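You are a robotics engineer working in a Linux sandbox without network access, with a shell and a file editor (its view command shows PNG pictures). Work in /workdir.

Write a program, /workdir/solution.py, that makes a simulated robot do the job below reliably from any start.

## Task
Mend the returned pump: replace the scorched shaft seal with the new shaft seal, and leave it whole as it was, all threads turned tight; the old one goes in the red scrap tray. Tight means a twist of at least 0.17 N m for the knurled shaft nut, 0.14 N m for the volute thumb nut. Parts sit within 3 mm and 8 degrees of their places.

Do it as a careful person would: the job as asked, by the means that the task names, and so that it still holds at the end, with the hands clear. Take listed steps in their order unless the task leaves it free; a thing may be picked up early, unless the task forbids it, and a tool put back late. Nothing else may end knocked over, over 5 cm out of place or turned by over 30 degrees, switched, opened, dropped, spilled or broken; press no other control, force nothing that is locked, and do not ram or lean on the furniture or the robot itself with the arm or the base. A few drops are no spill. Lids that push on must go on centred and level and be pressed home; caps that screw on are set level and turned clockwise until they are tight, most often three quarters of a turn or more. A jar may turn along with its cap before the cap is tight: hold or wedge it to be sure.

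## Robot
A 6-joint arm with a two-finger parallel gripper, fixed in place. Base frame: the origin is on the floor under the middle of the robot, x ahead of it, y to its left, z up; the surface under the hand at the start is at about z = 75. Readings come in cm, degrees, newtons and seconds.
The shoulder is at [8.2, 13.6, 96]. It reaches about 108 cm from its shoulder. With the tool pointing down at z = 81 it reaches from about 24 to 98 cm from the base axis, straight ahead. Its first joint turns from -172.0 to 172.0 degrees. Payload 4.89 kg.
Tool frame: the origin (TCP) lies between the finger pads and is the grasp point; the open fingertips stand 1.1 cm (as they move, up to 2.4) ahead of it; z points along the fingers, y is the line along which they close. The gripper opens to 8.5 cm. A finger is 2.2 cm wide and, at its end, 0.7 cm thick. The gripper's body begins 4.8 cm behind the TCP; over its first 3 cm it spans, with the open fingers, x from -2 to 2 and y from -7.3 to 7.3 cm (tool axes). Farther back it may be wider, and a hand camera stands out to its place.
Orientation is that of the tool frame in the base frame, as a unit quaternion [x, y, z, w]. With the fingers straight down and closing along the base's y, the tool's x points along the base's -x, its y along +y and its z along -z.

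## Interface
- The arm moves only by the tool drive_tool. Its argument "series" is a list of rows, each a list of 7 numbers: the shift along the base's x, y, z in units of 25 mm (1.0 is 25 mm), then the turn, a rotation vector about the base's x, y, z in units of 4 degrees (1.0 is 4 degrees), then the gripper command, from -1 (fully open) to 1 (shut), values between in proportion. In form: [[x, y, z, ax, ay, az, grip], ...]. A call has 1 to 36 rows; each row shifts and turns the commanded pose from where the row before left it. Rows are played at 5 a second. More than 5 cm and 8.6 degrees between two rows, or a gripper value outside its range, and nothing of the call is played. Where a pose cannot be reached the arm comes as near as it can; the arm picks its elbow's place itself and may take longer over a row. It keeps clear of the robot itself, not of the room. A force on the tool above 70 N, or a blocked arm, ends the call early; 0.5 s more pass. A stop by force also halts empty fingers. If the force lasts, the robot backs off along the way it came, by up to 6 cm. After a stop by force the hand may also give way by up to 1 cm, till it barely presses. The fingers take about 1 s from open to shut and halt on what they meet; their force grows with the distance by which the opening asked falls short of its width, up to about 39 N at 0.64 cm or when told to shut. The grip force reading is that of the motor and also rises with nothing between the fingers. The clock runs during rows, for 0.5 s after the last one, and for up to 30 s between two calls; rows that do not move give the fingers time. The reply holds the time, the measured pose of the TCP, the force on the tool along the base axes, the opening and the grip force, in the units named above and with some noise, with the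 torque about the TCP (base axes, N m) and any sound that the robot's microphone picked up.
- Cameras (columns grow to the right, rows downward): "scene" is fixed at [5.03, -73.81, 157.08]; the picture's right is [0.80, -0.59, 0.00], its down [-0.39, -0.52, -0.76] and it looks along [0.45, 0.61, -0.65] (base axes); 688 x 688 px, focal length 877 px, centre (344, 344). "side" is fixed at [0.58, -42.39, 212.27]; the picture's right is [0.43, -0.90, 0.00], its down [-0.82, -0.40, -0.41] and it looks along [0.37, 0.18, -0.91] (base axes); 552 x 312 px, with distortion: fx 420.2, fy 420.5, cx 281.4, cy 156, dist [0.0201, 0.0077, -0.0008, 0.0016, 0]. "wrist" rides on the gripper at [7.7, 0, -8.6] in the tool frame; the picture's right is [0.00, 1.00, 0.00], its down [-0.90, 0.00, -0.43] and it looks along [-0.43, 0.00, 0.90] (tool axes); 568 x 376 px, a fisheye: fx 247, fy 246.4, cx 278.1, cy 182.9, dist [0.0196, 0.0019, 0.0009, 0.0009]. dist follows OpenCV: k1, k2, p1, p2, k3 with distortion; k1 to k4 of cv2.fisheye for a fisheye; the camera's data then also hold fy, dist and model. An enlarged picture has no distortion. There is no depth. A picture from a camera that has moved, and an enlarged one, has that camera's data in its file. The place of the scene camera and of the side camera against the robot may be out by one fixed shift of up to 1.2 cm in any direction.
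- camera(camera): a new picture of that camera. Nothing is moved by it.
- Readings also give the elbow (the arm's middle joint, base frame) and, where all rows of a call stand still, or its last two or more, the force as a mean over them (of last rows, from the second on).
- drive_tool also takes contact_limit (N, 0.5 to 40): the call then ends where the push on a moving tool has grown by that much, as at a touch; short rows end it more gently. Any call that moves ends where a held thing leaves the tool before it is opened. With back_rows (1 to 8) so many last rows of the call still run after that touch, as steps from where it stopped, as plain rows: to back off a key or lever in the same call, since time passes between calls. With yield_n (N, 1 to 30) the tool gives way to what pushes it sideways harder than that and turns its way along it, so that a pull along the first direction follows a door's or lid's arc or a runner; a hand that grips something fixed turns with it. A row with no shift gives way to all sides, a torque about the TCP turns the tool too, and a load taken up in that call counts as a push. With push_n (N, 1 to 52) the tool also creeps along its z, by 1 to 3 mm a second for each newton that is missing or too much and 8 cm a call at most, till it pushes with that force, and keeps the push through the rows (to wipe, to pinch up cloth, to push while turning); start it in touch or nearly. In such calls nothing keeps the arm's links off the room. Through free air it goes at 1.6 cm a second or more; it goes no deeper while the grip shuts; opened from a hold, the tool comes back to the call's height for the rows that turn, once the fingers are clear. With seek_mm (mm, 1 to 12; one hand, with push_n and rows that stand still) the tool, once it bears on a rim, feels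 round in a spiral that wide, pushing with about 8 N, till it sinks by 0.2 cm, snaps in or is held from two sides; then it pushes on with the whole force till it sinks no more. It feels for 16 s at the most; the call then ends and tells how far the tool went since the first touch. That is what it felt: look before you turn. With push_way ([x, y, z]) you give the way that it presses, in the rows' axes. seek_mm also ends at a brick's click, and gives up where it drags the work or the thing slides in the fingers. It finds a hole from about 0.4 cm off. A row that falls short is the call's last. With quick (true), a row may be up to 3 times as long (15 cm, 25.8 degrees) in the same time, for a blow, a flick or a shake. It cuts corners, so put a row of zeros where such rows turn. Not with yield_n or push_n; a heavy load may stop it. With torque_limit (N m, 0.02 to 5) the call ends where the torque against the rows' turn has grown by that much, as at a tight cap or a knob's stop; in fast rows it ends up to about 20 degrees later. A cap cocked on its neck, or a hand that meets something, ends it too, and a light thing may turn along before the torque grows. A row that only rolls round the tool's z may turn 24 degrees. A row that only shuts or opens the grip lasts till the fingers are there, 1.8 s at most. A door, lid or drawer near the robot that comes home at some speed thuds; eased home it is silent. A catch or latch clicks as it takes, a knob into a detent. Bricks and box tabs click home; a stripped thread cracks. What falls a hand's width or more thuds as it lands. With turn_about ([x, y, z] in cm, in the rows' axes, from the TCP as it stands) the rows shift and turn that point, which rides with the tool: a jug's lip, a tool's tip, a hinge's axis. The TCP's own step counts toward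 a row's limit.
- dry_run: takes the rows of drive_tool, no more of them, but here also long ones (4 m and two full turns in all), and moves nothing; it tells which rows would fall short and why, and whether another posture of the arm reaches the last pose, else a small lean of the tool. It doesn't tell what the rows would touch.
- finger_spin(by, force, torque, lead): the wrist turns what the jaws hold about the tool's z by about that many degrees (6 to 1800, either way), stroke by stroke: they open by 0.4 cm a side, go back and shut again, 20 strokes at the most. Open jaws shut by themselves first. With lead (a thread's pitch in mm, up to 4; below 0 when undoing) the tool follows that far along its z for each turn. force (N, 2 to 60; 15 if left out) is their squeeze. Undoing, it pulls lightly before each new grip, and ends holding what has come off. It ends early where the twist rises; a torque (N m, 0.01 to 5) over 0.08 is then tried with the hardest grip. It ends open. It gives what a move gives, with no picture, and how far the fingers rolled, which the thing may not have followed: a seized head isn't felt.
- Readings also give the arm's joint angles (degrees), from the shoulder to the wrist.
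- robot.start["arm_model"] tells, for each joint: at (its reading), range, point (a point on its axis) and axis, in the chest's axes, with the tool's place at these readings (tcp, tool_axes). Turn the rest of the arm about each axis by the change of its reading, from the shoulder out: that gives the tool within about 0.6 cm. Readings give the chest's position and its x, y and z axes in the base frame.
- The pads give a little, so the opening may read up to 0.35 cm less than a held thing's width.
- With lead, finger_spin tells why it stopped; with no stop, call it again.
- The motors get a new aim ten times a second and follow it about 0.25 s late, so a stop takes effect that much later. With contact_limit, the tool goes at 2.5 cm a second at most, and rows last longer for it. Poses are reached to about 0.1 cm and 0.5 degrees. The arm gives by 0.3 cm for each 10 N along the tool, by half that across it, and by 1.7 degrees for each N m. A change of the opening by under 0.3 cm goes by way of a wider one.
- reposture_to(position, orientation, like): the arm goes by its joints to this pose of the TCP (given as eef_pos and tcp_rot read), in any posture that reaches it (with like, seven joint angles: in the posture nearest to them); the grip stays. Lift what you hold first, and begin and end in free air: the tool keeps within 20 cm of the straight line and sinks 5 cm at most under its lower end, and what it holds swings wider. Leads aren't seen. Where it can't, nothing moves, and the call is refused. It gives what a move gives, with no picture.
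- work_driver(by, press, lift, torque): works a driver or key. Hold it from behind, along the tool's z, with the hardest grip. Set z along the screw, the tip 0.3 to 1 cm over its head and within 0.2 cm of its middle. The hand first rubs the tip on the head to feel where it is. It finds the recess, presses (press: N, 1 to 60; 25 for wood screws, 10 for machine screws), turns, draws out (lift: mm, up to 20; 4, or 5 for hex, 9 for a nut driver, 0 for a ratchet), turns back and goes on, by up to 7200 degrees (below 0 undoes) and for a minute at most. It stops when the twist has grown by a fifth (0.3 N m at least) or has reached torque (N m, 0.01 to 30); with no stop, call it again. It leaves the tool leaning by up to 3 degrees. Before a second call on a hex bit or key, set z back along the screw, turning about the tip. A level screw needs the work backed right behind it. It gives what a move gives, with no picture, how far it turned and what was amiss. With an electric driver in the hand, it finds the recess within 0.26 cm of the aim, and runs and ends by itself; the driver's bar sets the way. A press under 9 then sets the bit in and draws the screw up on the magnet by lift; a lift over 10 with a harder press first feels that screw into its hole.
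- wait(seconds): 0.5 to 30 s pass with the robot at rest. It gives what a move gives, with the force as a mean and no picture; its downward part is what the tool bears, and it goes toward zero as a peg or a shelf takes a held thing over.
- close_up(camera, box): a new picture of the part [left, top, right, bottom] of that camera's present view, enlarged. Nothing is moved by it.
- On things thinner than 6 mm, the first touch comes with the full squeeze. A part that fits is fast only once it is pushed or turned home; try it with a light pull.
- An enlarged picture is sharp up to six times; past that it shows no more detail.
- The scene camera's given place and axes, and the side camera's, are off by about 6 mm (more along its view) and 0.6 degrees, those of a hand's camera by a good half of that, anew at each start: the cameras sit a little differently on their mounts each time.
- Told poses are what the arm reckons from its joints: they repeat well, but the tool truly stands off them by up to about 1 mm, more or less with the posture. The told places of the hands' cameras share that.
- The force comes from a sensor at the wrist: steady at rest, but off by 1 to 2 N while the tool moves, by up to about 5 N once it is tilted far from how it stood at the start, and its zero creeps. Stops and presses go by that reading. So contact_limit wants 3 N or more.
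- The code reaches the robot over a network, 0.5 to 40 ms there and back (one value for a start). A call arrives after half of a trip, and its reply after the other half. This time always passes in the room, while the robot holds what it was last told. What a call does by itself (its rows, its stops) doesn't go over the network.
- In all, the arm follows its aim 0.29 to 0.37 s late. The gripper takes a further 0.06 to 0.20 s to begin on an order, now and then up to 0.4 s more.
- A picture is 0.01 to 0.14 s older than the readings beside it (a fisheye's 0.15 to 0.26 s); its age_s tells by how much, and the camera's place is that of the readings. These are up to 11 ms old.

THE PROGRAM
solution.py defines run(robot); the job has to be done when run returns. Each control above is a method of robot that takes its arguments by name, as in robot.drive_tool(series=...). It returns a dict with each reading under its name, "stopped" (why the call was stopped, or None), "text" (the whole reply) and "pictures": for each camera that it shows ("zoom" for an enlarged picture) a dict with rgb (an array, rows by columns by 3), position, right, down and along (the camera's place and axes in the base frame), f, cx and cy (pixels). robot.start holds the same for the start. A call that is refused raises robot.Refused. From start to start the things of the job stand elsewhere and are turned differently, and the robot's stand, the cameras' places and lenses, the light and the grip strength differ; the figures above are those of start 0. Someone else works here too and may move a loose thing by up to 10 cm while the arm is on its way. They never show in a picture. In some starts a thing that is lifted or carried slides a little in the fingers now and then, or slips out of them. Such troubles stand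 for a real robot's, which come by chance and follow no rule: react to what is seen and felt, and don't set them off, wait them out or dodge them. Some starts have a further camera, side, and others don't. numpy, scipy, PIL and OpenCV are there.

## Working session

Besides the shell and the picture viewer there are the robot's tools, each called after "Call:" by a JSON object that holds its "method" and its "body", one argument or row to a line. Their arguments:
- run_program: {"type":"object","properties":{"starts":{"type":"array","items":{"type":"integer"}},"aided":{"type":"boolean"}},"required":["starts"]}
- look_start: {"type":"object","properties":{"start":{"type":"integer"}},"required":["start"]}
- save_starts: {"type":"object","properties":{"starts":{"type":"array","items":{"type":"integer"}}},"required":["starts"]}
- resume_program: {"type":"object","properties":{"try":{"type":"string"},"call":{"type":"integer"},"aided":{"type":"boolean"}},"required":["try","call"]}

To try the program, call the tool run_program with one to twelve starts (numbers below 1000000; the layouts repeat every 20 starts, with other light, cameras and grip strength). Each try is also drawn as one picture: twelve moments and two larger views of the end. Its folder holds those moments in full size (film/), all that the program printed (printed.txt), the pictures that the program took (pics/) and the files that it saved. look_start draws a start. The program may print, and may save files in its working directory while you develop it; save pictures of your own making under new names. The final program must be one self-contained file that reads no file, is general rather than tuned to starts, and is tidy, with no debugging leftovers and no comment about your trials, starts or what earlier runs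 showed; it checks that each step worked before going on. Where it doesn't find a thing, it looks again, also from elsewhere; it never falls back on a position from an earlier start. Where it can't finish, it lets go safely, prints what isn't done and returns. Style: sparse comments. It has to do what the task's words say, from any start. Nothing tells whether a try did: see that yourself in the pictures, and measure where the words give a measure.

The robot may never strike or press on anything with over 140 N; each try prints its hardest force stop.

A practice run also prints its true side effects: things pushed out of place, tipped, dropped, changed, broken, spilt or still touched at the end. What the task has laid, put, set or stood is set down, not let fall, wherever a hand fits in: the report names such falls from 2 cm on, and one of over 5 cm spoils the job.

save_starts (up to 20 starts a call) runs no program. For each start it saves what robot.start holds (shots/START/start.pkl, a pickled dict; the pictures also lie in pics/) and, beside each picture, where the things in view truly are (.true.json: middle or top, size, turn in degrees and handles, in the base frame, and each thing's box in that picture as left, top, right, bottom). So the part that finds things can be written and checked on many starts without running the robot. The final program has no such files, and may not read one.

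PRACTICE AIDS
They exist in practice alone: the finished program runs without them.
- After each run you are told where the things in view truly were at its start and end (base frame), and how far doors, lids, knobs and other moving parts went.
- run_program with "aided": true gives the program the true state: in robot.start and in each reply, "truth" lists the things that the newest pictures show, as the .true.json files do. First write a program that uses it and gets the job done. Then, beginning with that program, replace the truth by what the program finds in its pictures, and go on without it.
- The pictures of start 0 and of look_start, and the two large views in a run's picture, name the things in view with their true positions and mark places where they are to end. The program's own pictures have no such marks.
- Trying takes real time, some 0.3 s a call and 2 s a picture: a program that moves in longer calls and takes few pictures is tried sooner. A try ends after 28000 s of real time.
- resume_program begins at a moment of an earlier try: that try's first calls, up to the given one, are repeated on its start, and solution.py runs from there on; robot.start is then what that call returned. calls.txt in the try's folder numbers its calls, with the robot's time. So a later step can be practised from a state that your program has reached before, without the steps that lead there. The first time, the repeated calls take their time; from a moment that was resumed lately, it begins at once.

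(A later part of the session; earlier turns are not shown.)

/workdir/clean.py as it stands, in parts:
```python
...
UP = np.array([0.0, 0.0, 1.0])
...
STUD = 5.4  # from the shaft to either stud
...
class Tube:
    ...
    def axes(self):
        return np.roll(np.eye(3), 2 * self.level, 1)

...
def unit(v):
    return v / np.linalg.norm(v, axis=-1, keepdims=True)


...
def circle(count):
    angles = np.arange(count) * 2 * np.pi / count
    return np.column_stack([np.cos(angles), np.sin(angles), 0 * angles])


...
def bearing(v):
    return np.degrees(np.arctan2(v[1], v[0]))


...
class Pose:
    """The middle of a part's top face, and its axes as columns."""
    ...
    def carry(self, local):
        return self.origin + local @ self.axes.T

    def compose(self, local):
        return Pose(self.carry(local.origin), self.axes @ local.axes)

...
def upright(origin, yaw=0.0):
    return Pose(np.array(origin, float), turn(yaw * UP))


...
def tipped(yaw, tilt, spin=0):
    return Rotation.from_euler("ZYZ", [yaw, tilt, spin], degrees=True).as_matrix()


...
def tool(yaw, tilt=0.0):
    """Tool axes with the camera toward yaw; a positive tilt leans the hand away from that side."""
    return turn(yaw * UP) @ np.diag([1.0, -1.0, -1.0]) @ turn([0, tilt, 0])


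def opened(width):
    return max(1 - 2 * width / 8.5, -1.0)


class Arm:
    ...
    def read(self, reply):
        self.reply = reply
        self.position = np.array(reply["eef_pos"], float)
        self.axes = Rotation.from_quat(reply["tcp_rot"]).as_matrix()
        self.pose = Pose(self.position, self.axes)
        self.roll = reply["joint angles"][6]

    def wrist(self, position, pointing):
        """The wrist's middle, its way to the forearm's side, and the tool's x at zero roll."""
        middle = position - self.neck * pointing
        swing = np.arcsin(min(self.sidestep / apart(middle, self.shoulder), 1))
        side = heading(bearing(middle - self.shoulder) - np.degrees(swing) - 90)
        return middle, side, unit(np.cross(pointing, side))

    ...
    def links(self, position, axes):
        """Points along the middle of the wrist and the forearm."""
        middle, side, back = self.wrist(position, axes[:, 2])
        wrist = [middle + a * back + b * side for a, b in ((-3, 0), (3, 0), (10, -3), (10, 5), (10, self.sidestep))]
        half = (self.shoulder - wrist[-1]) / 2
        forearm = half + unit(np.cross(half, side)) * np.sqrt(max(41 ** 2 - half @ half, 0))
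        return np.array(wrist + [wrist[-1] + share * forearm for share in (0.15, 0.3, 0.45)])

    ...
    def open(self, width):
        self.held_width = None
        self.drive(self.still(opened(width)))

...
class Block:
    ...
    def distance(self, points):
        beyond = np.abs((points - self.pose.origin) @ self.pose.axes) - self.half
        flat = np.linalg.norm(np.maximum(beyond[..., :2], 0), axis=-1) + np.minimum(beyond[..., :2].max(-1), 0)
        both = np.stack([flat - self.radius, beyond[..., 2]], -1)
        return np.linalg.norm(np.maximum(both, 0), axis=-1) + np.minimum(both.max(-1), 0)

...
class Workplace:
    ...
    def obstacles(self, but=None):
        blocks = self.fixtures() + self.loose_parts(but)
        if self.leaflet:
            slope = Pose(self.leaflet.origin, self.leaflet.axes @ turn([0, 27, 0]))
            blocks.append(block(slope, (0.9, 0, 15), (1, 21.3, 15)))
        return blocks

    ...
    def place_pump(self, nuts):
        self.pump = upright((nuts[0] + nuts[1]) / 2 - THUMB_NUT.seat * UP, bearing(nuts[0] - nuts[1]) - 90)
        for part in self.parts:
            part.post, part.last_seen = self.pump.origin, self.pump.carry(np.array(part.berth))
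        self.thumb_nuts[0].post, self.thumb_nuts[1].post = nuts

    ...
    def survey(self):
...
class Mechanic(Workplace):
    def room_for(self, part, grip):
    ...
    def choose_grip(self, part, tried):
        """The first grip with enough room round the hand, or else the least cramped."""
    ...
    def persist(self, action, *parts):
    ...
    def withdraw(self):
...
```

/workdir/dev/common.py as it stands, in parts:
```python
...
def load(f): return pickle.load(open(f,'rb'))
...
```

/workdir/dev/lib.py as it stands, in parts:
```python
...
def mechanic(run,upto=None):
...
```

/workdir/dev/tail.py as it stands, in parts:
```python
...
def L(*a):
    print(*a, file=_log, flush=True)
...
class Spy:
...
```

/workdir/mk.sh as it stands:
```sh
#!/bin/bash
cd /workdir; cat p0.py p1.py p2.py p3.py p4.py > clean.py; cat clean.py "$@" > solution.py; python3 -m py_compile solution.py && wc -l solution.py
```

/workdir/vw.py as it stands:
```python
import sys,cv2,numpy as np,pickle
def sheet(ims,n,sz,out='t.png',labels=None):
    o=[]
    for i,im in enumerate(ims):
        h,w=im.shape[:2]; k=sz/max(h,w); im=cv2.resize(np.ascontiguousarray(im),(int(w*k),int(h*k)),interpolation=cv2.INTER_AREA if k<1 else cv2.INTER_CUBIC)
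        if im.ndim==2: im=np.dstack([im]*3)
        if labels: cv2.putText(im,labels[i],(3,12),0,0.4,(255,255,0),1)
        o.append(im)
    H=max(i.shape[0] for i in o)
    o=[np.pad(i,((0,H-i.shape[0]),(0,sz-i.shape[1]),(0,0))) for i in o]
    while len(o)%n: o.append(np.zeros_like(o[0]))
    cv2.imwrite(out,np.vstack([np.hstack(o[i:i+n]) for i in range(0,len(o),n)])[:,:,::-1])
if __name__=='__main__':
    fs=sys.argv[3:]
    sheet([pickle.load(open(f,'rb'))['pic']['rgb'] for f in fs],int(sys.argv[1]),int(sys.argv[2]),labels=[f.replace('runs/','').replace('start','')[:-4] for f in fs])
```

```bash
cd /workdir && grep "measure_pump\|survey\|examine \[new seal" runs/028_start417/log.txt | sed 's/  */ /g' | cut -c1-250 | head -4; python3 - <<'E'
import pickle
s=pickle.load(open('/workdir/shots/17/start.pkl','rb'))
print(s['arm_model'], s['chest position'], s['eef_pos'])
E
sed -n 1,3p runs/027_start417/calls.txt; sed -n 155,158p runs/027_start417/calls.txt
```

```text
 [37 c25 p13] measure_pump [] -> True [-0.34 0.12 0.85 -0.25 -0.16 -0.24] P([ 20.49 -53.05 75.01] z=[0. 0. 1.] yaw=-44.8 fit=0.00)
[44 c30 p15] survey [] -> None P([ 11.24 -73.5 75.01] z=[0. 0. 1.] yaw=45.0 fit=0.00) P([ 40.62 -57.05 75.01] z=[0. 0. 1.] yaw=-51.4 fit=0.00)
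 [47 c33 p17] examine [new seal [ 34.67 -53.27 75.01] 1.5805] -> P([ 34.84 -53.35 76.81] z=[0. 0. 1.] yaw=0.0 fit=0.68) 
 [472 c258 p45] examine [new seal [ 34.84 -53.35 75.01]] -> P([ 34.76 -53.37 76.81] z=[0. 0. 1.] yaw=0.0 fit=0.69) 
{'at': [-115.04, 5.79, 0.0, 77.94, 83.68, 90.01, -115.05], 'range': [[-170.0, 170.0], [-95.0, 112.0], [0.0, 0.0], [2.0, 164.0], [-66.0, 273.0], [-170.0, 170.0], [-175.0, 175.0]], 'point': [[6.0, 0.0, 0.0], [18.5, -5.84, 0.0], [18.5, -5.84, 0.0], [4.82, -4.18, 42.28], [-11.67, -39.48, 46.56], [-0.17, -44.86, 46.56], [-4.4, -53.91, 36.55]], 'axis': [[0.0, 0.0, 1.0], [0.906, -0.4233, 0.0], [0.0, 0.0, 0.0], [0.906, -0.4233, 0.0], [-0.906, 0.4233, 0.0], [0.4233, 0.906, 0.0009], [0.0002, 0.0009, -1.0]], 'slides': [False, False, False, False, False, False, False], 'tcp': [-4.4, -53.9, 22.35], 'tool_axes': [[-1.0, -0.0001, -0.0002], [-0.0001, 1.0, 0.0009], [0.0002, 0.0009, -1.0]]} [-0.02, -0.0, 96.01] [-4.39, -53.88, 118.35]
1 2.5 s drive_tool
2 6.3 s drive_tool
3 6.3 s camera
155 278.0 s drive_tool
156 280.5 s wait
157 281.4 s drive_tool
158 286.1 s drive_tool
```

Call:
{"method": "save_starts", "body": {
  "starts": [417]
}}

```text
shots/417: start.pkl, pics/000_scene.true.json, pics/000_wrist.true.json, pics/000_side.true.json
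```

```bash
cd /workdir && python3 - <<'E'
import pickle,numpy as np
s=pickle.load(open('/workdir/shots/417/start.pkl','rb'))
w={k:(np.asarray(v).tolist() if not isinstance(v,str) else v) for k,v in s['pictures']['wrist'].items() if k!='rgb'}
first={k:s[k] for k in ('arm_model','chest position','eef_pos','tcp_rot','joint angles')}
open('dev/resume417.py','w').write(f'''

def run(robot):
    try:
        spy = Spy(robot); now = robot.start
        spy.start = dict({first!r}, pictures=dict(wrist=dict({w!r}, rgb=np.zeros({s['pictures']['wrist']['rgb'].shape}, np.uint8))))
        m = Mechanic(spy); arm = m.arm; arm.read(now); arm.grip = opened(now['grip_width'])
        arm.correction = np.array([-0.34, 0.12, 0.85, -0.25, -0.16, -0.24])
        p = upright([20.49, -53.05, 75.01], -44.8)
        m.place_pump([p.carry(np.array([0, side * STUD, 21.7])) for side in (1, -1)])
        left, right = m.thumb_nuts
        left.fitted = right.fitted = False
        left.pose = upright([47.2, -20.5, 76.71]); m.new_seal.pose = upright([34.8, -53.4, 76.81])
        right.last_seen = arm.position
        m.survey()
        m.persist(m.try_to_remove, right)
        print('parked', right.pose)
        m.withdraw()
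    except Exception:
        L(traceback.format_exc()); print(traceback.format_exc()[-600:])
''')
E
./mk.sh dev/tail.py dev/resume417.py
```

```text
1668 solution.py
```

Call:
{"method": "resume_program", "body": {
  "try": "027_start417",
  "call": 156,
  "aided": true
}}

```text
start 417: the program ran to its end; ended at 549 s after 134 calls; force stops 0; side effects: none; picture: runs/031_start417/film.png
truly, at the start (base frame, cm): new shaft seal middle [34.8, -53.4, 75.9], turned -144.0 degrees; pump volute middle [19.7, -52.2, 94.1], turned -135.0 degrees; volute thumb nut middle [24.3, -49.2, 95.8], turned -135.0 degrees; volute thumb nut middle [16.7, -56.9, 95.8], turned -135.0 degrees; red scrap tray top [11.3, -73.5, 75.4], turned -135.0 degrees
truly, at the end (base frame, cm): new shaft seal middle [34.8, -53.4, 75.9], turned -144.0 degrees; pump volute middle [19.6, -52.2, 94.1], turned -135.0 degrees; knurled shaft nut middle [20.5, -53.0, 95.4], turned -135.0 degrees; volute thumb nut middle [47.2, -20.5, 75.8], turned -75.0 degrees; volute thumb nut middle [52.9, -26.1, 75.8], turned 17.0 degrees; red scrap tray top [11.3, -73.5, 75.4], turned -135.0 degrees
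parked Pose(origin=array([ 52.9 , -26.11,  76.71]), axes=array([[1., 0., 0.],
       [0., 1., 0.],
       [0., 0., 1.]]), fit=0.7545741485682018, support=np.float64(5.387377668214763))
```

```bash
cd /workdir; sed 's/  */ /g' runs/031_start417/log.txt | cut -c1-190 | head -70
```

```text
[289 c5 p2] survey [] -> None P([ 11.24 -73.5 75.01] z=[0. 0. 1.] yaw=45.0 fit=0.00) P([ 40.62 -57.05 75.01] z=[0. 0. 1.] yaw=-51.4 fit=0.00)
 [297 c10 p4] on_post [right thumb nut] -> None 
 [300 c13 p6] examine [right thumb nut [ 21.72 -63.92 75.01] 1.477] -> P([ 22.22 -62.84 76.07] z=[0.58 0.82 0. ] yaw=58.2 fit=0.69) 
 [300 c13 p6] locate [right thumb nut] -> None 
 [300 c13 p6] choose_grip [right thumb nut []] -> G(gain0 w1.7 ang90 o[-1.77 -0.78 -0.85] relR(145,15)) 
 [317 c16 p7] examine [right thumb nut [ 21.73 -63.54 75.01]] -> P([ 22.22 -62.86 76.07] z=[0.6 0.8 0. ] yaw=21.3 fit=0.77) 
 [317 c16 p7] stayed [right thumb nut] -> True 
 [323 c21 p8] look_in_hand [] -> None P([0.24 0.86 1.92] z=[ 0.01 1. -0. ] yaw=179.6 fit=0.63) TRUE d=[ 0.08 0.05 -0.01] tilt=90
 [323 c21 p8] close_on [right thumb nut P([ 22.22 -62.86 76.07] z=[0.6 0.8 0. ] yaw=58.9 fit=0.77) 1.7] -> True 
 [326 c22 p8] pick [right thumb nut] -> G(gain0 w1.7 ang90 o[-1.77 -0.78 -0.85] relR(145,15)) 
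 [326 c22 p8] free_spot [R(145,15) [[ 21.73 -63.54 75.01]]] -> [[ 52.92 -26.07 75.01] R(145,15)] 
 !! 23 329.2 [27.25, -59.58, 102.08] ['heard: thud', 'stopped in row 11: the held thing left the tool; the commanded pose is now the measured one']
 set_down [[ 52.92 -26.07 75.01] R(145,15)] RAISED Dropped 
 fetch [right thumb nut] RAISED Dropped 
 try_to_remove [right thumb nut] RAISED Dropped 
 [341 c31 p10] on_post [right thumb nut] -> None 
 [344 c34 p12] examine [right thumb nut [ 30.03 -57.17 75.01] 1.477] -> P([ 30.09 -57.2 76.71] z=[0. 0. 1.] yaw=0.0 fit=0.84) 
 [344 c34 p12] locate [right thumb nut] -> None 
 [344 c34 p12] choose_grip [right thumb nut []] -> G(gain2 w2.2 ang0 o[-0. -0. 1.2] relR(0,0)) 
 [367 c40 p13] examine [right thumb nut [ 30.09 -57.2 75.01]] -> P([ 30.07 -57.19 75.01] z=[ 0. 0. -1.] yaw=180.0 fit=0.60) 
 [367 c40 p13] stayed [right thumb nut] -> False 
 [367 c40 p13] choose_grip [right thumb nut []] -> G(gain0 w2.2 ang172 o[ 0.02 0.02 -2.72] relR(-45,-7)) 
 [373 c43 p14] examine [right thumb nut [ 30.07 -57.19 75.01]] -> P([ 30.09 -57.2 75.01] z=[ 0. 0. -1.] yaw=180.0 fit=0.60) 
 [373 c43 p14] stayed [right thumb nut] -> True 
 !! 49 380.4 [30.19, -57.51, 78.73] ['the forearm leant on something, up to 80 N', 'hardest press of base, trunk or arm so far: 80 N', 'stopped in row 3: the arm was blocked (forearm on some
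 [389 c52 p15] examine [right thumb nut [ 30.09 -57.2 75.01]] -> P([ 30.07 -57.16 75.01] z=[ 0. 0. -1.] yaw=180.0 fit=0.64) 
 [389 c52 p15] locate [right thumb nut] -> None 
 [389 c52 p15] choose_grip [right thumb nut [R(-45,-7)]] -> G(gain0 w2.2 ang172 o[ 0.01 0.02 -2.72] relR(-60,-7)) 
 [400 c55 p16] examine [right thumb nut [ 30.07 -57.16 75.01]] -> P([ 30.09 -57.21 75.01] z=[ 0. 0. -1.] yaw=180.0 fit=0.66) 
 [400 c55 p16] stayed [right thumb nut] -> True 
 [413 c61 p17] examine [right thumb nut [ 30.09 -57.21 75.01]] -> P([ 30.07 -57.17 75.01] z=[ 0. 0. -1.] yaw=180.0 fit=0.63) 
 [413 c61 p17] locate [right thumb nut] -> None 
 [413 c61 p17] choose_grip [right thumb nut [R(-45,-7) R(-60,-7)]] -> G(gain0 w2.2 ang165 o[ 0.02 0.03 -2.78] relR(120,15)) 
 [420 c64 p18] examine [right thumb nut [ 30.07 -57.17 75.01]] -> P([ 30.09 -57.24 75.01] z=[ 0. 0. -1.] yaw=180.0 fit=0.69) 
 [420 c64 p18] stayed [right thumb nut] -> True 
 [426 c69 p19] look_in_hand [] -> None P([-0.78 -0.02 2.68] z=[-0.26 -0. 0.97] yaw=-60.3 fit=0.62) TRUE d=[ 0.11 -0. -0.01] tilt=180
 [426 c69 p19] close_on [right thumb nut P([ 30.09 -57.24 75.01] z=[ 0. 0. -1.] yaw=180.0 fit=0.69) 2.2] -> True 
 [429 c70 p19] pick [right thumb nut] -> G(gain0 w2.2 ang165 o[ 0.02 0.03 -2.78] relR(120,15)) 
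 [429 c70 p19] free_spot [R(120,15) [[ 30.07 -57.17 75.01]]] -> [[ 52.92 -26.07 75.01] R(120,15)] 
 !! 71 434.4 [52.86, -26.08, 81.15] ['heard: thud', 'hardest press of base, trunk or arm so far: 80 N', 'stopped in row 23: the held thing left the tool; the commanded pose is now the measur
 set_down [[ 52.92 -26.07 75.01] R(120,15)] RAISED Dropped 
 fetch [right thumb nut] RAISED Dropped 
 try_to_remove [right thumb nut] RAISED Dropped 
 [449 c79 p21] on_post [right thumb nut] -> None 
 [454 c82 p23] examine [right thumb nut [ 52.77 -25.56 75.01] 1.477] -> P([ 52.98 -25.7 75.01] z=[ 0. 0. -1.] yaw=180.0 fit=0.69) 
 [454 c82 p23] locate [right thumb nut] -> None 
 [454 c82 p23] choose_grip [right thumb nut []] -> G(gain1 w2.2 ang120 o[ 0.01 1.44 -2.3 ] relR(0,-30)) 
 [462 c85 p24] examine [right thumb nut [ 52.98 -25.7 75.01]] -> P([ 52.96 -25.77 75.01] z=[ 0. 0. -1.] yaw=180.0 fit=0.66) 
 [462 c85 p24] stayed [right thumb nut] -> True 
 [472 c93 p25] look_in_hand [] -> None P([-1.2 -0.02 2.42] z=[-0.87 -0. 0.5 ] yaw=90.5 fit=0.66) TRUE d=[ 0.06 -0.01 0.02] tilt=180
 [472 c93 p25] close_on [right thumb nut P([ 52.96 -25.77 75.01] z=[ 0. 0. -1.] yaw=180.0 fit=0.66) 2.2] -> True 
 [474 c94 p25] pick [right thumb nut] -> G(gain1 w2.2 ang120 o[ 0.01 1.44 -2.3 ] relR(0,-30)) 
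 [474 c94 p25] free_spot [R(0,-30) []] -> [[ 52.92 -26.07 75.01] R(-90,-30)] 
 [491 c101 p26] examine [right thumb nut [ 52.94 -26.04 75.01] 1.8533333333333333] -> P([ 53.03 -25.2 76.07] z=[0.02 1. 0. ] yaw=88.9 fit=0.66) 
 [491 c101 p26] set_down [[ 52.92 -26.07 75.01] R(-90,-30)] -> True 
 [491 c101 p26] choose_grip [right thumb nut []] -> G(gain1 w2.2 ang38 o[-1.52 0. 0.88] relR(0,-38)) 
 [499 c104 p27] examine [right thumb nut [ 53.01 -26.05 75.01]] -> P([ 53.01 -25.17 76.07] z=[-0.01 1. 0. ] yaw=90.5 fit=0.70) 
 [499 c104 p27] stayed [right thumb nut] -> True 
 [506 c109 p28] look_in_hand [] -> None P([-0.67 -0.03 1.62] z=[-0.61 0.01 -0.79] yaw=180.0 fit=0.64) TRUE d=[ 0.01 0.01 -0.03] tilt=90
 [506 c109 p28] close_on [right thumb nut P([ 53.01 -25.17 76.07] z=[-0.01 1. 0. ] yaw=88.9 fit=0.70) 2.2] -> True 
 [509 c110 p28] pick [right thumb nut] -> G(gain1 w2.2 ang38 o[-1.52 0. 0.88] relR(0,-38)) 
 [509 c110 p28] free_spot [R(0,-38) []] -> [[ 52.92 -26.07 75.01] R(-90,-38)] 
 [526 c117 p29] examine [right thumb nut [ 52.94 -26.03 75.01] 1.8533333333333333] -> P([ 52.91 -26.04 76.71] z=[0. 0. 1.] yaw=0.0 fit=0.71) 
 [526 c117 p29] set_down [[ 52.92 -26.07 75.01] R(-90,-38)] -> True 
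 [526 c117 p29] choose_grip [right thumb nut []] -> G(gain2 w2.2 ang0 o[-0. -0. 1.2] relR(0,0)) 
 [529 c120 p30] examine [right thumb nut [ 52.91 -26.04 75.01]] -> P([ 52.91 -26.05 76.71] z=[0. 0. 1.] yaw=0.0 fit=0.74) 
 [529 c120 p30] stayed [right thumb nut] -> True 
 [536 c125 p31] look_in_hand [] -> None P([-0.1 -0. 1.13] z=[ 0. 0. -1.] yaw=135.0 fit=0.78) TRUE d=[ 0.06 -0.03 -0.04] tilt=1
 [536 c125 p31] close_on [right thumb nut P([ 52.91 -26.05 76.71] z=[0. 0. 1.] yaw=0.0 fit=0.74) 2.2] -> True 
 [536 c125 p31] pick [right thumb nut] -> G(gain2 w2.2 ang0 o[-0. -0. 1.2] relR(0,0)) 
```

```bash
cd /workdir && sed -n '/^c4[1-9] /p;/^c5[0-9] /p;/^c6[0-8] /p' runs/031_start417/moves.txt | cut -c1-420; ls runs/031_start417/film; cat > dev/t26.py <<'E'
from lib import *
st=pickle.load(open('/workdir/shots/417/start.pkl','rb'))
m=Mechanic(types.SimpleNamespace(start=st))
p=upright([20.49,-53.05,75.01],-44.8); m.place_pump([p.carry(np.array([0,s*STUD,21.7])) for s in (1,-1)])
m.tray=upright([11.24,-73.5,75.01],45); m.leaflet=upright([40.62,-57.05,75.01],-51.4)
n=m.thumb_nuts[1]; n.fitted=False; m.thumb_nuts[0].fitted=False
m.new_seal.pose=upright([34.8,-53.4,76.81])
n.pose=Pose(np.array([30.07,-57.19,75.01]),tipped(0,180))
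loc=lambda q:(q-m.pump.origin)@m.pump.axes
print(loc(n.pose.origin), 'shoulder',loc(m.arm.shoulder),m.arm.neck,m.arm.sidestep)
for pos,ax in (([30.19,-57.51,78.73],tool(-45,-7.5)),([30.19,-57.51,77.73],tool(-60,-7.5)),([30.19,-57.51,77.73],tool(120,15))):
    L=m.arm.links(np.array(pos),ax); print(loc(L))
    print([round(min(b.distance(q) for b in m.obstacles(n)),1) for q in L])
tried=[]
for _ in range(3):
    g=m.choose_grip(n,tried); pl=n.pose.compose(g.tool); tried.append(pl.axes); print(m.room_for(n,g),bearing(pl.axes[:,0]),pl.axes[:,2])
E
cd dev; python3 t26.py
```

```text
c41 t=370.2 n=1 {} p=[30.05, -57.06, 81.98] q7=145.1 F=[0.1, 0.2, 1.1] Tz=0.01 w=3.4 []
c42 t=373.3 n=11 {} p=[30.43, -57.58, 81.95] q7=147.2 F=[0.2, -0.1, 1.1] Tz=0.01 w=3.4 []
c44 t=374.8 n=1 {} p=[30.31, -57.42, 80.53] q7=147.2 F=[-0.2, 0.4, 1.4] Tz=0.01 w=3.4 []
c45 t=376.5 n=5 {'contact_limit': 5} p=[30.26, -57.47, 78.7] q7=147.1 F=[-0.1, 0.8, 1.7] Tz=0.03 w=3.4 ['the forearm leant on something, up to 21 N']
c46 t=377.4 n=1 {} p=[30.22, -57.24, 78.62] q7=147.4 F=[0.5, -0.3, 1.0] Tz=0.02 w=3.4 ['the forearm leant on something, up to 28 N']
c47 t=378.4 n=1 {} p=[30.07, -57.47, 78.69] q7=147.1 F=[0.2, 1.0, 0.8] Tz=0.04 w=3.4 ['the forearm leant on something, up to 41 N', 'hardest press of base, trunk or arm so far: 41 N']
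c48 t=379.3 n=1 {} p=[30.14, -57.29, 78.63] q7=147.1 F=[0.2, 0.4, 0.8] Tz=0.02 w=3.4 ['the forearm leant on something, up to 49 N', 'hardest press of base, trunk or arm so far: 49 N']
c49 t=380.4 n=4 {'contact_limit': 5} p=[30.19, -57.51, 78.73] q7=147.0 F=[0.0, 0.4, 0.6] Tz=0.02 w=3.4 ['the forearm leant on something, up to 80 N', 'hardest press of base, trunk or arm so far: 80 N', 'stopped in row 3: the arm was blocked (forearm on something outside); the commanded pose is now the measured o']
c50 t=381.7 n=3 {} p=[30.47, -57.57, 81.82] q7=147.3 F=[0.3, 0.1, 1.1] Tz=0.02 w=3.4 ['the forearm leant on something, up to 13 N', 'hardest press of base, trunk or arm so far: 80 N']
c51 t=388.8 n=31 {} p=[30.06, -57.11, 102.22] q7=-34.7 F=[0.1, 0.3, -0.3] Tz=0.01 w=3.4 ['hardest press of base, trunk or arm so far: 80 N']
c53 t=392.2 n=1 {} p=[30.06, -57.11, 102.22] q7=-34.7 F=[-0.1, 0.3, 0.4] Tz=0.01 w=3.4 ['hardest press of base, trunk or arm so far: 80 N']
c54 t=399.6 n=33 {} p=[30.31, -57.55, 81.93] q7=161.2 F=[0.7, 0.2, 1.7] Tz=0.04 w=3.4 ['hardest press of base, trunk or arm so far: 80 N']
c56 t=401.1 n=1 {} p=[30.23, -57.56, 80.59] q7=161.4 F=[0.5, 0.3, 1.4] Tz=0.03 w=3.4 ['hardest press of base, trunk or arm so far: 80 N']
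c57 t=402.9 n=5 {'contact_limit': 5} p=[30.17, -57.26, 78.47] q7=161.4 F=[0.5, 0.6, 1.3] Tz=0.03 w=3.4 ['hardest press of base, trunk or arm so far: 80 N']
c58 t=404.2 n=3 {'contact_limit': 5} p=[30.22, -57.63, 78.5] q7=161.3 F=[0.1, 0.6, 0.9] Tz=0.02 w=3.4 ['the forearm leant on something, up to 58 N', 'hardest press of base, trunk or arm so far: 80 N']
c59 t=405.5 n=3 {} p=[30.18, -57.27, 81.15] q7=161.4 F=[-0.2, 0.4, 0.9] Tz=0.01 w=3.4 ['the forearm leant on something, up to 58 N', 'hardest press of base, trunk or arm so far: 80 N']
c60 t=412.9 n=33 {} p=[30.12, -57.18, 102.16] q7=-34.8 F=[0.1, -0.2, 0.5] Tz=0.01 w=3.4 ['hardest press of base, trunk or arm so far: 80 N']
c62 t=416.4 n=1 {} p=[30.12, -57.18, 102.16] q7=-34.8 F=[0.2, 0.3, 0.7] Tz=0.01 w=3.4 ['hardest press of base, trunk or arm so far: 80 N']
c63 t=419.8 n=13 {} p=[30.69, -58.16, 81.9] q7=-17.0 F=[-0.3, 0.7, 2.0] Tz=0.03 w=3.4 ['hardest press of base, trunk or arm so far: 80 N']
c65 t=421.2 n=1 {} p=[30.42, -57.8, 80.59] q7=-17.5 F=[0.0, -0.2, 2.4] Tz=0.01 w=3.4 ['hardest press of base, trunk or arm so far: 80 N']
c66 t=422.9 n=5 {'contact_limit': 5} p=[30.19, -57.36, 78.43] q7=-17.6 F=[0.7, 0.2, 1.9] Tz=0.05 w=3.4 ['hardest press of base, trunk or arm so far: 80 N']
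c67 t=424.2 n=3 {'contact_limit': 5} p=[30.04, -57.21, 77.82] q7=-17.8 F=[0.3, 0.4, 2.0] Tz=0.07 w=3.4 ['hardest press of base, trunk or arm so far: 80 N']
c68 t=425.9 n=2 {} p=[30.03, -57.22, 77.8] q7=-17.8 F=[0.6, 0.8, 2.3] Tz=0.06 w=2.21 ['hardest press of base, trunk or arm so far: 80 N']
00_0s.png
01_23s.png
02_47s.png
03_72s.png
04_94s.png
05_121s.png
06_164s.png
07_211s.png
08_269s.png
09_352s.png
10_446s.png
11_549s.png
[9.71 3.81 0.  ] shoulder [-47.66  27.45  20.98] 24.213604999999998 13.405173000000001
[[ 15.68   2.03  27.4 ]
 [ 10.69   5.29  28.06]
 [  6.51  11.61  28.82]
 [  2.13   4.92  28.82]
 [ -2.47  -2.12  28.82]
 [ -6.41   0.46  32.78]
 [-10.35   3.04  36.73]
 [-14.3    5.62  40.69]]
[np.float64(12.6), np.float64(11.4), np.float64(11.3), np.float64(7.4), np.float64(6.7), np.float64(11.4), np.float64(16.9), np.float64(22.7)]
[[ 15.55   1.18  26.36]
 [ 10.6    4.5   27.1 ]
 [  6.51  10.86  27.96]
 [  2.05   4.22  27.96]
 [ -2.63  -2.76  27.96]
 [ -6.5   -0.17  31.99]
 [-10.36   2.42  36.01]
 [-14.22   5.01  40.03]]
[np.float64(12.2), np.float64(10.6), np.float64(10.4), np.float64(6.3), np.float64(6.0), np.float64(10.7), np.float64(16.2), np.float64(22.0)]
[[ 18.51   0.44  25.37]
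 [ 13.64   3.61  26.85]
 [  9.58   9.82  28.58]
 [  5.22   3.11  28.58]
 [  0.64  -3.94  28.58]
 [ -3.45  -1.27  32.31]
 [ -7.55   1.39  36.04]
 [-11.65   4.05  39.78]]
[np.float64(9.1), np.float64(12.6), np.float64(12.4), np.float64(7.5), np.float64(6.6), np.float64(10.2), np.float64(14.9), np.float64(20.3)]
0.5327426904919061 -44.79999999999997 [-0.09  0.09 -0.99]
0.5576600604747464 -59.79999999999997 [-0.07  0.11 -0.99]
0.5341940792960838 120.20000000000003 [-0.13  0.22 -0.97]
```

View /workdir/runs/031_start417/film.png

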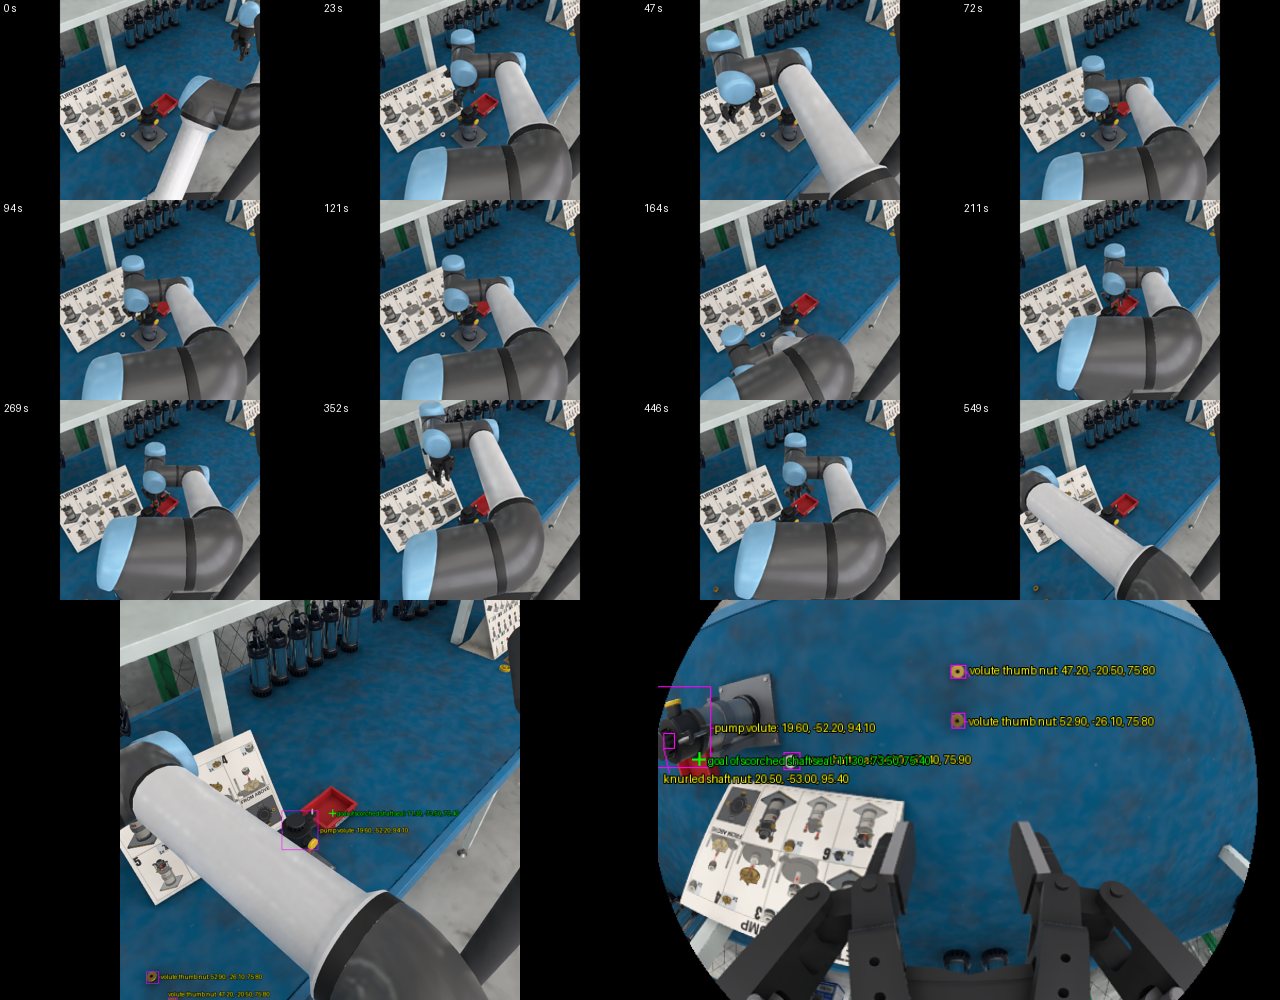

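```bash
cd /workdir && grep -l "leant" runs/*/moves.txt | while read f; do echo "$f $(grep -c 'leant' $f) $(grep -o 'the [a-z ]* leant on[^]]*N' $f | cut -c1-60 | sort -t' ' -k8 -n | tail -1)"; done; ls runs/*/moves.txt | wc -l
```

```text
runs/021_start112/moves.txt 2 the forearm leant on something, up to 93 N', 'hardest press 
runs/023_start123/moves.txt 3 the forearm leant on something, up to 9 N
runs/025_start155/moves.txt 1 the wrist leant on something, up to 84 N', 'hardest press of
runs/026_start314/moves.txt 2 the forearm leant on something, up to 12 N
runs/031_start417/moves.txt 8 the forearm leant on something, up to 80 N', 'hardest press 
85
```

```bash
cd /workdir && for r in 021_start112 023_start123 025_start155 026_start314; do echo "== $r"; grep 'measure_pump' runs/$r/log.txt | tail -1 | grep -o 'P(.*'; grep 'survey' runs/$r/log.txt | grep -o 'P(.*'; grep -B1 "leant" runs/$r/moves.txt | cut -c1-330; c=$(grep -m1 leant runs/$r/moves.txt | grep -o '^c[0-9]*' | tr -d c); awk -v c=$c '{ if (match($0,/ c[0-9]+ p/)) { n=substr($0,RSTART+2,RLENGTH-4)+0; if (n>=c-8 && n<=c+6) print } }' runs/$r/log.txt | sed 's/  */ /g' | cut -c1-200; done
```

```text
== 021_start112
P([ 27.54 -67.21  74.95] z=[0. 0. 1.] yaw=-45.2 fit=0.00)
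P([ 18.24 -87.61  74.95] z=[0. 0. 1.] yaw=45.0 fit=0.00) P([ 55.17 -60.83  74.95] z=[0. 0. 1.] yaw=-49.3 fit=0.00)
c566 t=953.7 n=5 {'contact_limit': 5} p=[63.2, -23.59, 77.57] q7=-159.6 F=[0.6, 0.8, -3.2] Tz=-0.07 w=3.4 []
c567 t=955.9 n=3 {'contact_limit': 5} p=[62.98, -23.32, 78.47] q7=-159.5 F=[0.6, 0.9, -3.5] Tz=-0.1 w=3.4 ['the forearm leant on something, up to 93 N', 'hardest press of base, trunk or arm so far: 92 N', 'stopped in row 3: the arm was blocked (forearm on something outside); the commanded pose is now the measured o']
c568 t=960.6 n=16 {'contact_limit': 3} p=[63.02, -23.56, 78.57] q7=-159.6 F=[0.6, 0.8, -3.5] Tz=-0.08 w=3.4 ['the forearm leant on something, up to 77 N', 'hardest press of base, trunk or arm so far: 92 N', 'stopped in row 16: the arm was blocked (forearm on something outside); the commanded pose is now the measured ']
 [936 c561 p103] examine [left thumb nut [ 64.19 -25.49 74.95] 1.371] -> P([ 64.36 -25.48 74.95] z=[ 0. 0. -1.] yaw=180.0 fit=0.61) 
 [936 c561 p103] locate [left thumb nut] -> None 
 [936 c561 p103] choose_grip [left thumb nut []] -> G(gain1 w2.2 ang120 o[ 0.72 1.25 -2.3 ] relR(0,-30)) 
 [948 c564 p104] examine [left thumb nut [ 64.36 -25.48 74.95]] -> P([ 64.25 -25.38 74.95] z=[ 0. 0. -1.] yaw=180.0 fit=0.63) 
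 [948 c564 p104] stayed [left thumb nut] -> True 
 [962 c569 p104] choose_grip [left thumb nut [R(-60,60)]] -> G(gain1 w2.2 ang120 o[ 0.37 1.4 -2.3 ] relR(0,-30)) 
 [964 c572 p105] examine [left thumb nut [ 64.25 -25.38 74.95]] -> P([ 64.26 -25.38 74.95] z=[ 0. 0. -1.] yaw=180.0 fit=0.62) 
 [964 c572 p105] stayed [left thumb nut] -> True 
== 023_start123
P([ 20.49 -53.03  75.  ] z=[0. 0. 1.] yaw=-45.0 fit=0.00)
P([ 11.29 -73.43  75.  ] z=[0. 0. 1.] yaw=45.0 fit=0.00) P([ 45.49 -53.03  75.  ] z=[0. 0. 1.] yaw=-42.1 fit=0.00)
c311 t=560.5 n=1 {} p=[28.71, -66.78, 79.46] q7=138.3 F=[0.4, 0.1, 0.1] Tz=0.0 w=6.81 []
c312 t=561.7 n=3 {'contact_limit': 5} p=[28.69, -66.8, 78.85] q7=138.3 F=[0.2, 0.3, 0.9] Tz=0.0 w=6.81 ['the forearm leant on something, up to 6 N']
c313 t=564.0 n=2 {} p=[28.67, -66.85, 78.77] q7=138.3 F=[0.2, 0.2, 0.3] Tz=-0.01 w=5.49 ['the forearm leant on something, up to 9 N']
c315 t=572.4 n=36 {} p=[35.41, -42.43, 97.17] q7=-29.7 F=[-0.4, -0.5, 0.8] Tz=0.01 w=5.49 ['the forearm leant on something, up to 9 N']
 [546 c305 p60] examine [impeller [ 26.66 -66.57 75. ]] -> P([ 27.6 -65.86 78.04] z=[-0.75 0.66 0.04] yaw=77.4 fit=0.51) 
 [546 c305 p60] stayed [impeller] -> False 
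 [546 c305 p60] choose_grip [impeller []] -> G(gain1 w5.6 ang82 o[-0.96 -0.07 -1.47] relR(0,-33)) 
 [555 c308 p61] examine [impeller [ 28.28 -66.45 75. ]] -> P([ 27.66 -65.84 77.77] z=[-0.74 0.67 -0.01] yaw=-11.0 fit=0.52) 
 [555 c308 p61] stayed [impeller] -> True 
 [564 c314 p62] look_in_hand [] -> None P([-1.5 -0.01 0.79] z=[-0.99 0. -0.13] yaw=-151.6 fit=0.52) TRUE d=[ 0.03 0.08 -0.01] tilt=90
 [564 c314 p62] close_on [impeller P([ 27.66 -65.84 77.77] z=[-0.74 0.67 -0.01] yaw=39.9 fit=0.52) 5.6] -> True 
 [564 c314 p62] pick [impeller] -> G(gain1 w5.6 ang82 o[-0.96 -0.07 -1.47] relR(0,-33)) 
 [564 c314 p62] free_spot [R(0,-33) []] -> [[ 36.04 -43.12 75. ] R(135,-33)] 
== 025_start155
P([ 16.96 -56.55  74.98] z=[0. 0. 1.] yaw=-45.1 fit=0.00)
P([  7.71 -76.9   74.98] z=[0. 0. 1.] yaw=45.0 fit=0.00) P([ 42.21 -56.8   74.98] z=[0. 0. 1.] yaw=-39.7 fit=0.00)
c308 t=704.2 n=1 {} p=[34.59, -78.09, 96.0] q7=-140.4 F=[1.2, -0.3, 1.0] Tz=0.11 w=4.47 []
c309 t=706.8 n=4 {} p=[33.75, -77.28, 105.66] q7=-140.7 F=[1.6, -1.0, 0.2] Tz=0.12 w=4.47 ['out of reach, approached as far as the arm can: row 4 (row 4: joint 3 at its end (1 is at the shoulder); short', 'the wrist leant on something, up to 84 N', 'hardest press of base, trunk or arm so far: 83 N', 'stopped in row 4: the arm wa
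 [675 c302 p74] examine [shaft nut [ 38.06 -80.29 74.98] 1.504] -> P([ 38.52 -81.44 76.11] z=[-0.62 -0.76 -0.18] yaw=80.2 fit=0.53) 
 [675 c302 p74] locate [shaft nut] -> None 
 [675 c302 p74] choose_grip [shaft nut [R(139,0)]] -> G(gain1 w2.4 ang75 o[-1.93 -0.74 -0.2 ] relR(0,60)) 
== 026_start314
P([ 27.57 -45.96  74.96] z=[0. 0. 1.] yaw=-45.1 fit=0.00)
P([ 18.27 -66.36  74.96] z=[0. 0. 1.] yaw=45.0 fit=0.00) P([ 54.32 -45.71  74.96] z=[0. 0. 1.] yaw=-48.4 fit=0.00)
c263 t=463.4 n=1 {} p=[42.15, -46.16, 78.32] q7=-20.1 F=[0.9, -0.5, -0.1] Tz=0.02 w=3.76 []
c264 t=464.7 n=3 {'contact_limit': 5} p=[42.1, -46.17, 77.69] q7=-20.2 F=[-0.2, -0.7, -0.1] Tz=0.03 w=3.76 ['the forearm leant on something, up to 11 N']
c265 t=466.3 n=2 {} p=[42.11, -46.12, 77.67] q7=-20.2 F=[-0.2, -0.4, 2.9] Tz=0.03 w=2.6 ['the forearm leant on something, up to 12 N']
 [451 c256 p45] examine [new seal [ 42.12 -46.16 74.96]] -> P([ 42.11 -46.13 76.76] z=[0. 0. 1.] yaw=0.0 fit=0.70) 
 [451 c256 p45] locate [new seal] -> None 
 [451 c256 p45] choose_grip [new seal []] -> G(gain2 w2.6 ang0 o[-0. -0. 0.84] relR(0,0)) 
 [456 c259 p46] examine [new seal [ 42.11 -46.13 74.96]] -> P([ 42.11 -46.14 76.76] z=[0. 0. 1.] yaw=0.0 fit=0.69) 
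 [456 c259 p46] stayed [new seal] -> True 
 [466 c266 p47] look_in_hand [] -> None P([-0.01 -0.01 0.91] z=[-0. -0.01 -1. ] yaw=135.2 fit=0.59)
 [466 c266 p47] close_on [new seal P([ 42.11 -46.14 76.76] z=[0. 0. 1.] yaw=0.0 fit=0.69) 2.6] -> True 
 [466 c266 p47] pick [new seal] -> G(gain2 w2.6 ang0 o[-0. -0. 0.84] relR(0,0)) 
 [466 c266 p47] fetch [new seal] -> None 
 [471 c268 p48] look_in_hand [] -> None P([-0.01 -0.01 0.91] z=[-0. -0.01 -1. ] yaw=135.2 fit=0.55)
```

```bash
cd /workdir/dev && cat > t27.py <<'E'
from lib import *
def show(run,upto,pos,axes,fitted,tag):
    st=pickle.load(open(f'/workdir/shots/{int(run.split("start")[1])%20}/start.pkl','rb'))
    m=mechanic(run,upto) if run[:3]!='031' else Mechanic(types.SimpleNamespace(start=st))
    p=m.pump or upright([20.49,-53.05,75.01],-44.8)
    m.place_pump([p.carry(np.array([0,s*STUD,21.7])) for s in (1,-1)])
    for q in m.parts: q.fitted=q.name in fitted
    a=m.arm; pos=np.array(pos)
    L=a.links(pos,axes); end=L[4]; middle,side,back=a.wrist(pos,axes[:,2]); fore=unit(L[5]-L[4])
    tops=[m.pump.carry(np.array([0,s,21.4])) for s in (-STUD,0,STUD)]
    if 'volute' in fitted: tops+=list(m.pump.carry(2.04*circle(12)+22.2*UP))
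    rel=np.array([[(t-end)@fore,(t-end)@side,(t-end)@np.cross(fore,side)] for t in tops])
    d=np.linalg.norm(rel,axis=1); k=np.argsort(d)[:3]
    print(tag,run,'fore elev',np.degrees(np.arcsin(fore[2])).round(),'end',((end-m.pump.origin)@m.pump.axes).round(1),'\n  (along forearm, outward side, across):',rel[k].round(1).tolist(),d[k], 'model',[round(float(min(b.distance(q) for b in m.obstacles())),1) for q in L])
show('031_start417',None,[30.19,-57.51,78.65],tool(-45,-7.5),['volute'],'HIT')
show('031_start417',None,[30.2,-57.5,78.45],tool(-60,-7.5),['volute'],'HIT')
show('031_start417',None,[30.04,-57.21,77.8],tool(120,15),['volute'],'free')
show('026_start314',260,[42.1,-46.17,77.7],tool(135),[],'touch')
show('021_start112',565,[63.1,-23.5,77.4],tool(-60,60),['volute'],'HIT')
E
python3 t27.py; grep -n "free_spot\|choose_grip \[imp" ../runs/023_start123/log.txt | sed -n 4,8p | cut -c1-200; python3 - <<'E'
import pickle
s=pickle.load(open('/workdir/shots/14/start.pkl','rb')); print(s['text'][:100]); print(s['chest position'])
E
```

```text
HIT 031_start417 fore elev 40.0 end [-2.5 -2.1 28.7] 
  (along forearm, outward side, across): [[-4.2, -1.3, -5.0], [-5.0, -1.1, -4.3], [-3.6, -2.0, -5.5]] [6.66 6.7  6.88] model [14.2, 11.4, 11.3, 7.3, 6.6, 11.3, 16.8, 22.7]
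HIT 031_start417 fore elev 40.0 end [-2.6 -2.8 28.7] 
  (along forearm, outward side, across): [[-4.8, -1.7, -4.4], [-4.0, -1.9, -5.1], [-5.5, -2.1, -3.8]] [6.74 6.76 7.02] model [13.9, 10.9, 10.8, 7.0, 6.7, 11.3, 16.8, 22.5]
free 031_start417 fore elev 38.0 end [ 0.3 -3.8 28.6] 
  (along forearm, outward side, across): [[-2.9, -1.3, -5.9], [-3.5, -2.1, -5.4], [-2.2, -1.0, -6.5]] [6.68 6.79 6.89] model [15.6, 12.4, 12.2, 7.4, 6.7, 10.3, 15.1, 20.6]
touch 026_start314 fore elev 47.0 end [-3.6  1.  26.9] 
  (along forearm, outward side, across): [[-6.6, -0.3, -1.0], [-5.3, -5.4, -2.4], [-7.9, 4.8, 0.4]] [6.68 7.93 9.2 ] model [14.4, 10.6, 12.1, 6.4, 6.4, 12.5, 18.3, 24.2]
HIT 021_start112 fore elev 80.0 end [-26.6  46.8   6.4] 
  (along forearm, outward side, across): [[13.1, 48.3, 11.6], [14.3, 51.3, 9.5], [14.1, 51.5, 10.5]] [51.42 54.12 54.39] model [26.0, 25.9, 29.0, 25.4, 23.8, 26.8, 30.8, 35.3]
46:  [300 c171 p33] free_spot [None []] -> [[ 38.86 -28.97  75.  ] R(135,0)] 
60:  [336 c193 p39] free_spot [None []] -> [[ 38.86 -28.97  75.  ] R(135,0)] 
70:  [432 c245 p43] free_spot [None []] -> [[ 26.14 -36.05  75.  ] R(135,0)] 
79:  [462 c262 p47] free_spot [None []] -> [[ 36.04 -43.12  75.  ] R(135,0)] 
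87:      [480 c275 p51] choose_grip [impeller []] -> G(gain1 w5.6 ang128 o[ 0.66  0.18 -2.31] relR(0,-38)) 
time_s: 0.0
eef_pos: [28.33, -48.39, 117.2]
tcp_rot: [0.0, 1.0, 0.0, 0.0]
wrist_force: [0.0, 0.0, 0.
[0.02, 0.01, 95.97]
```

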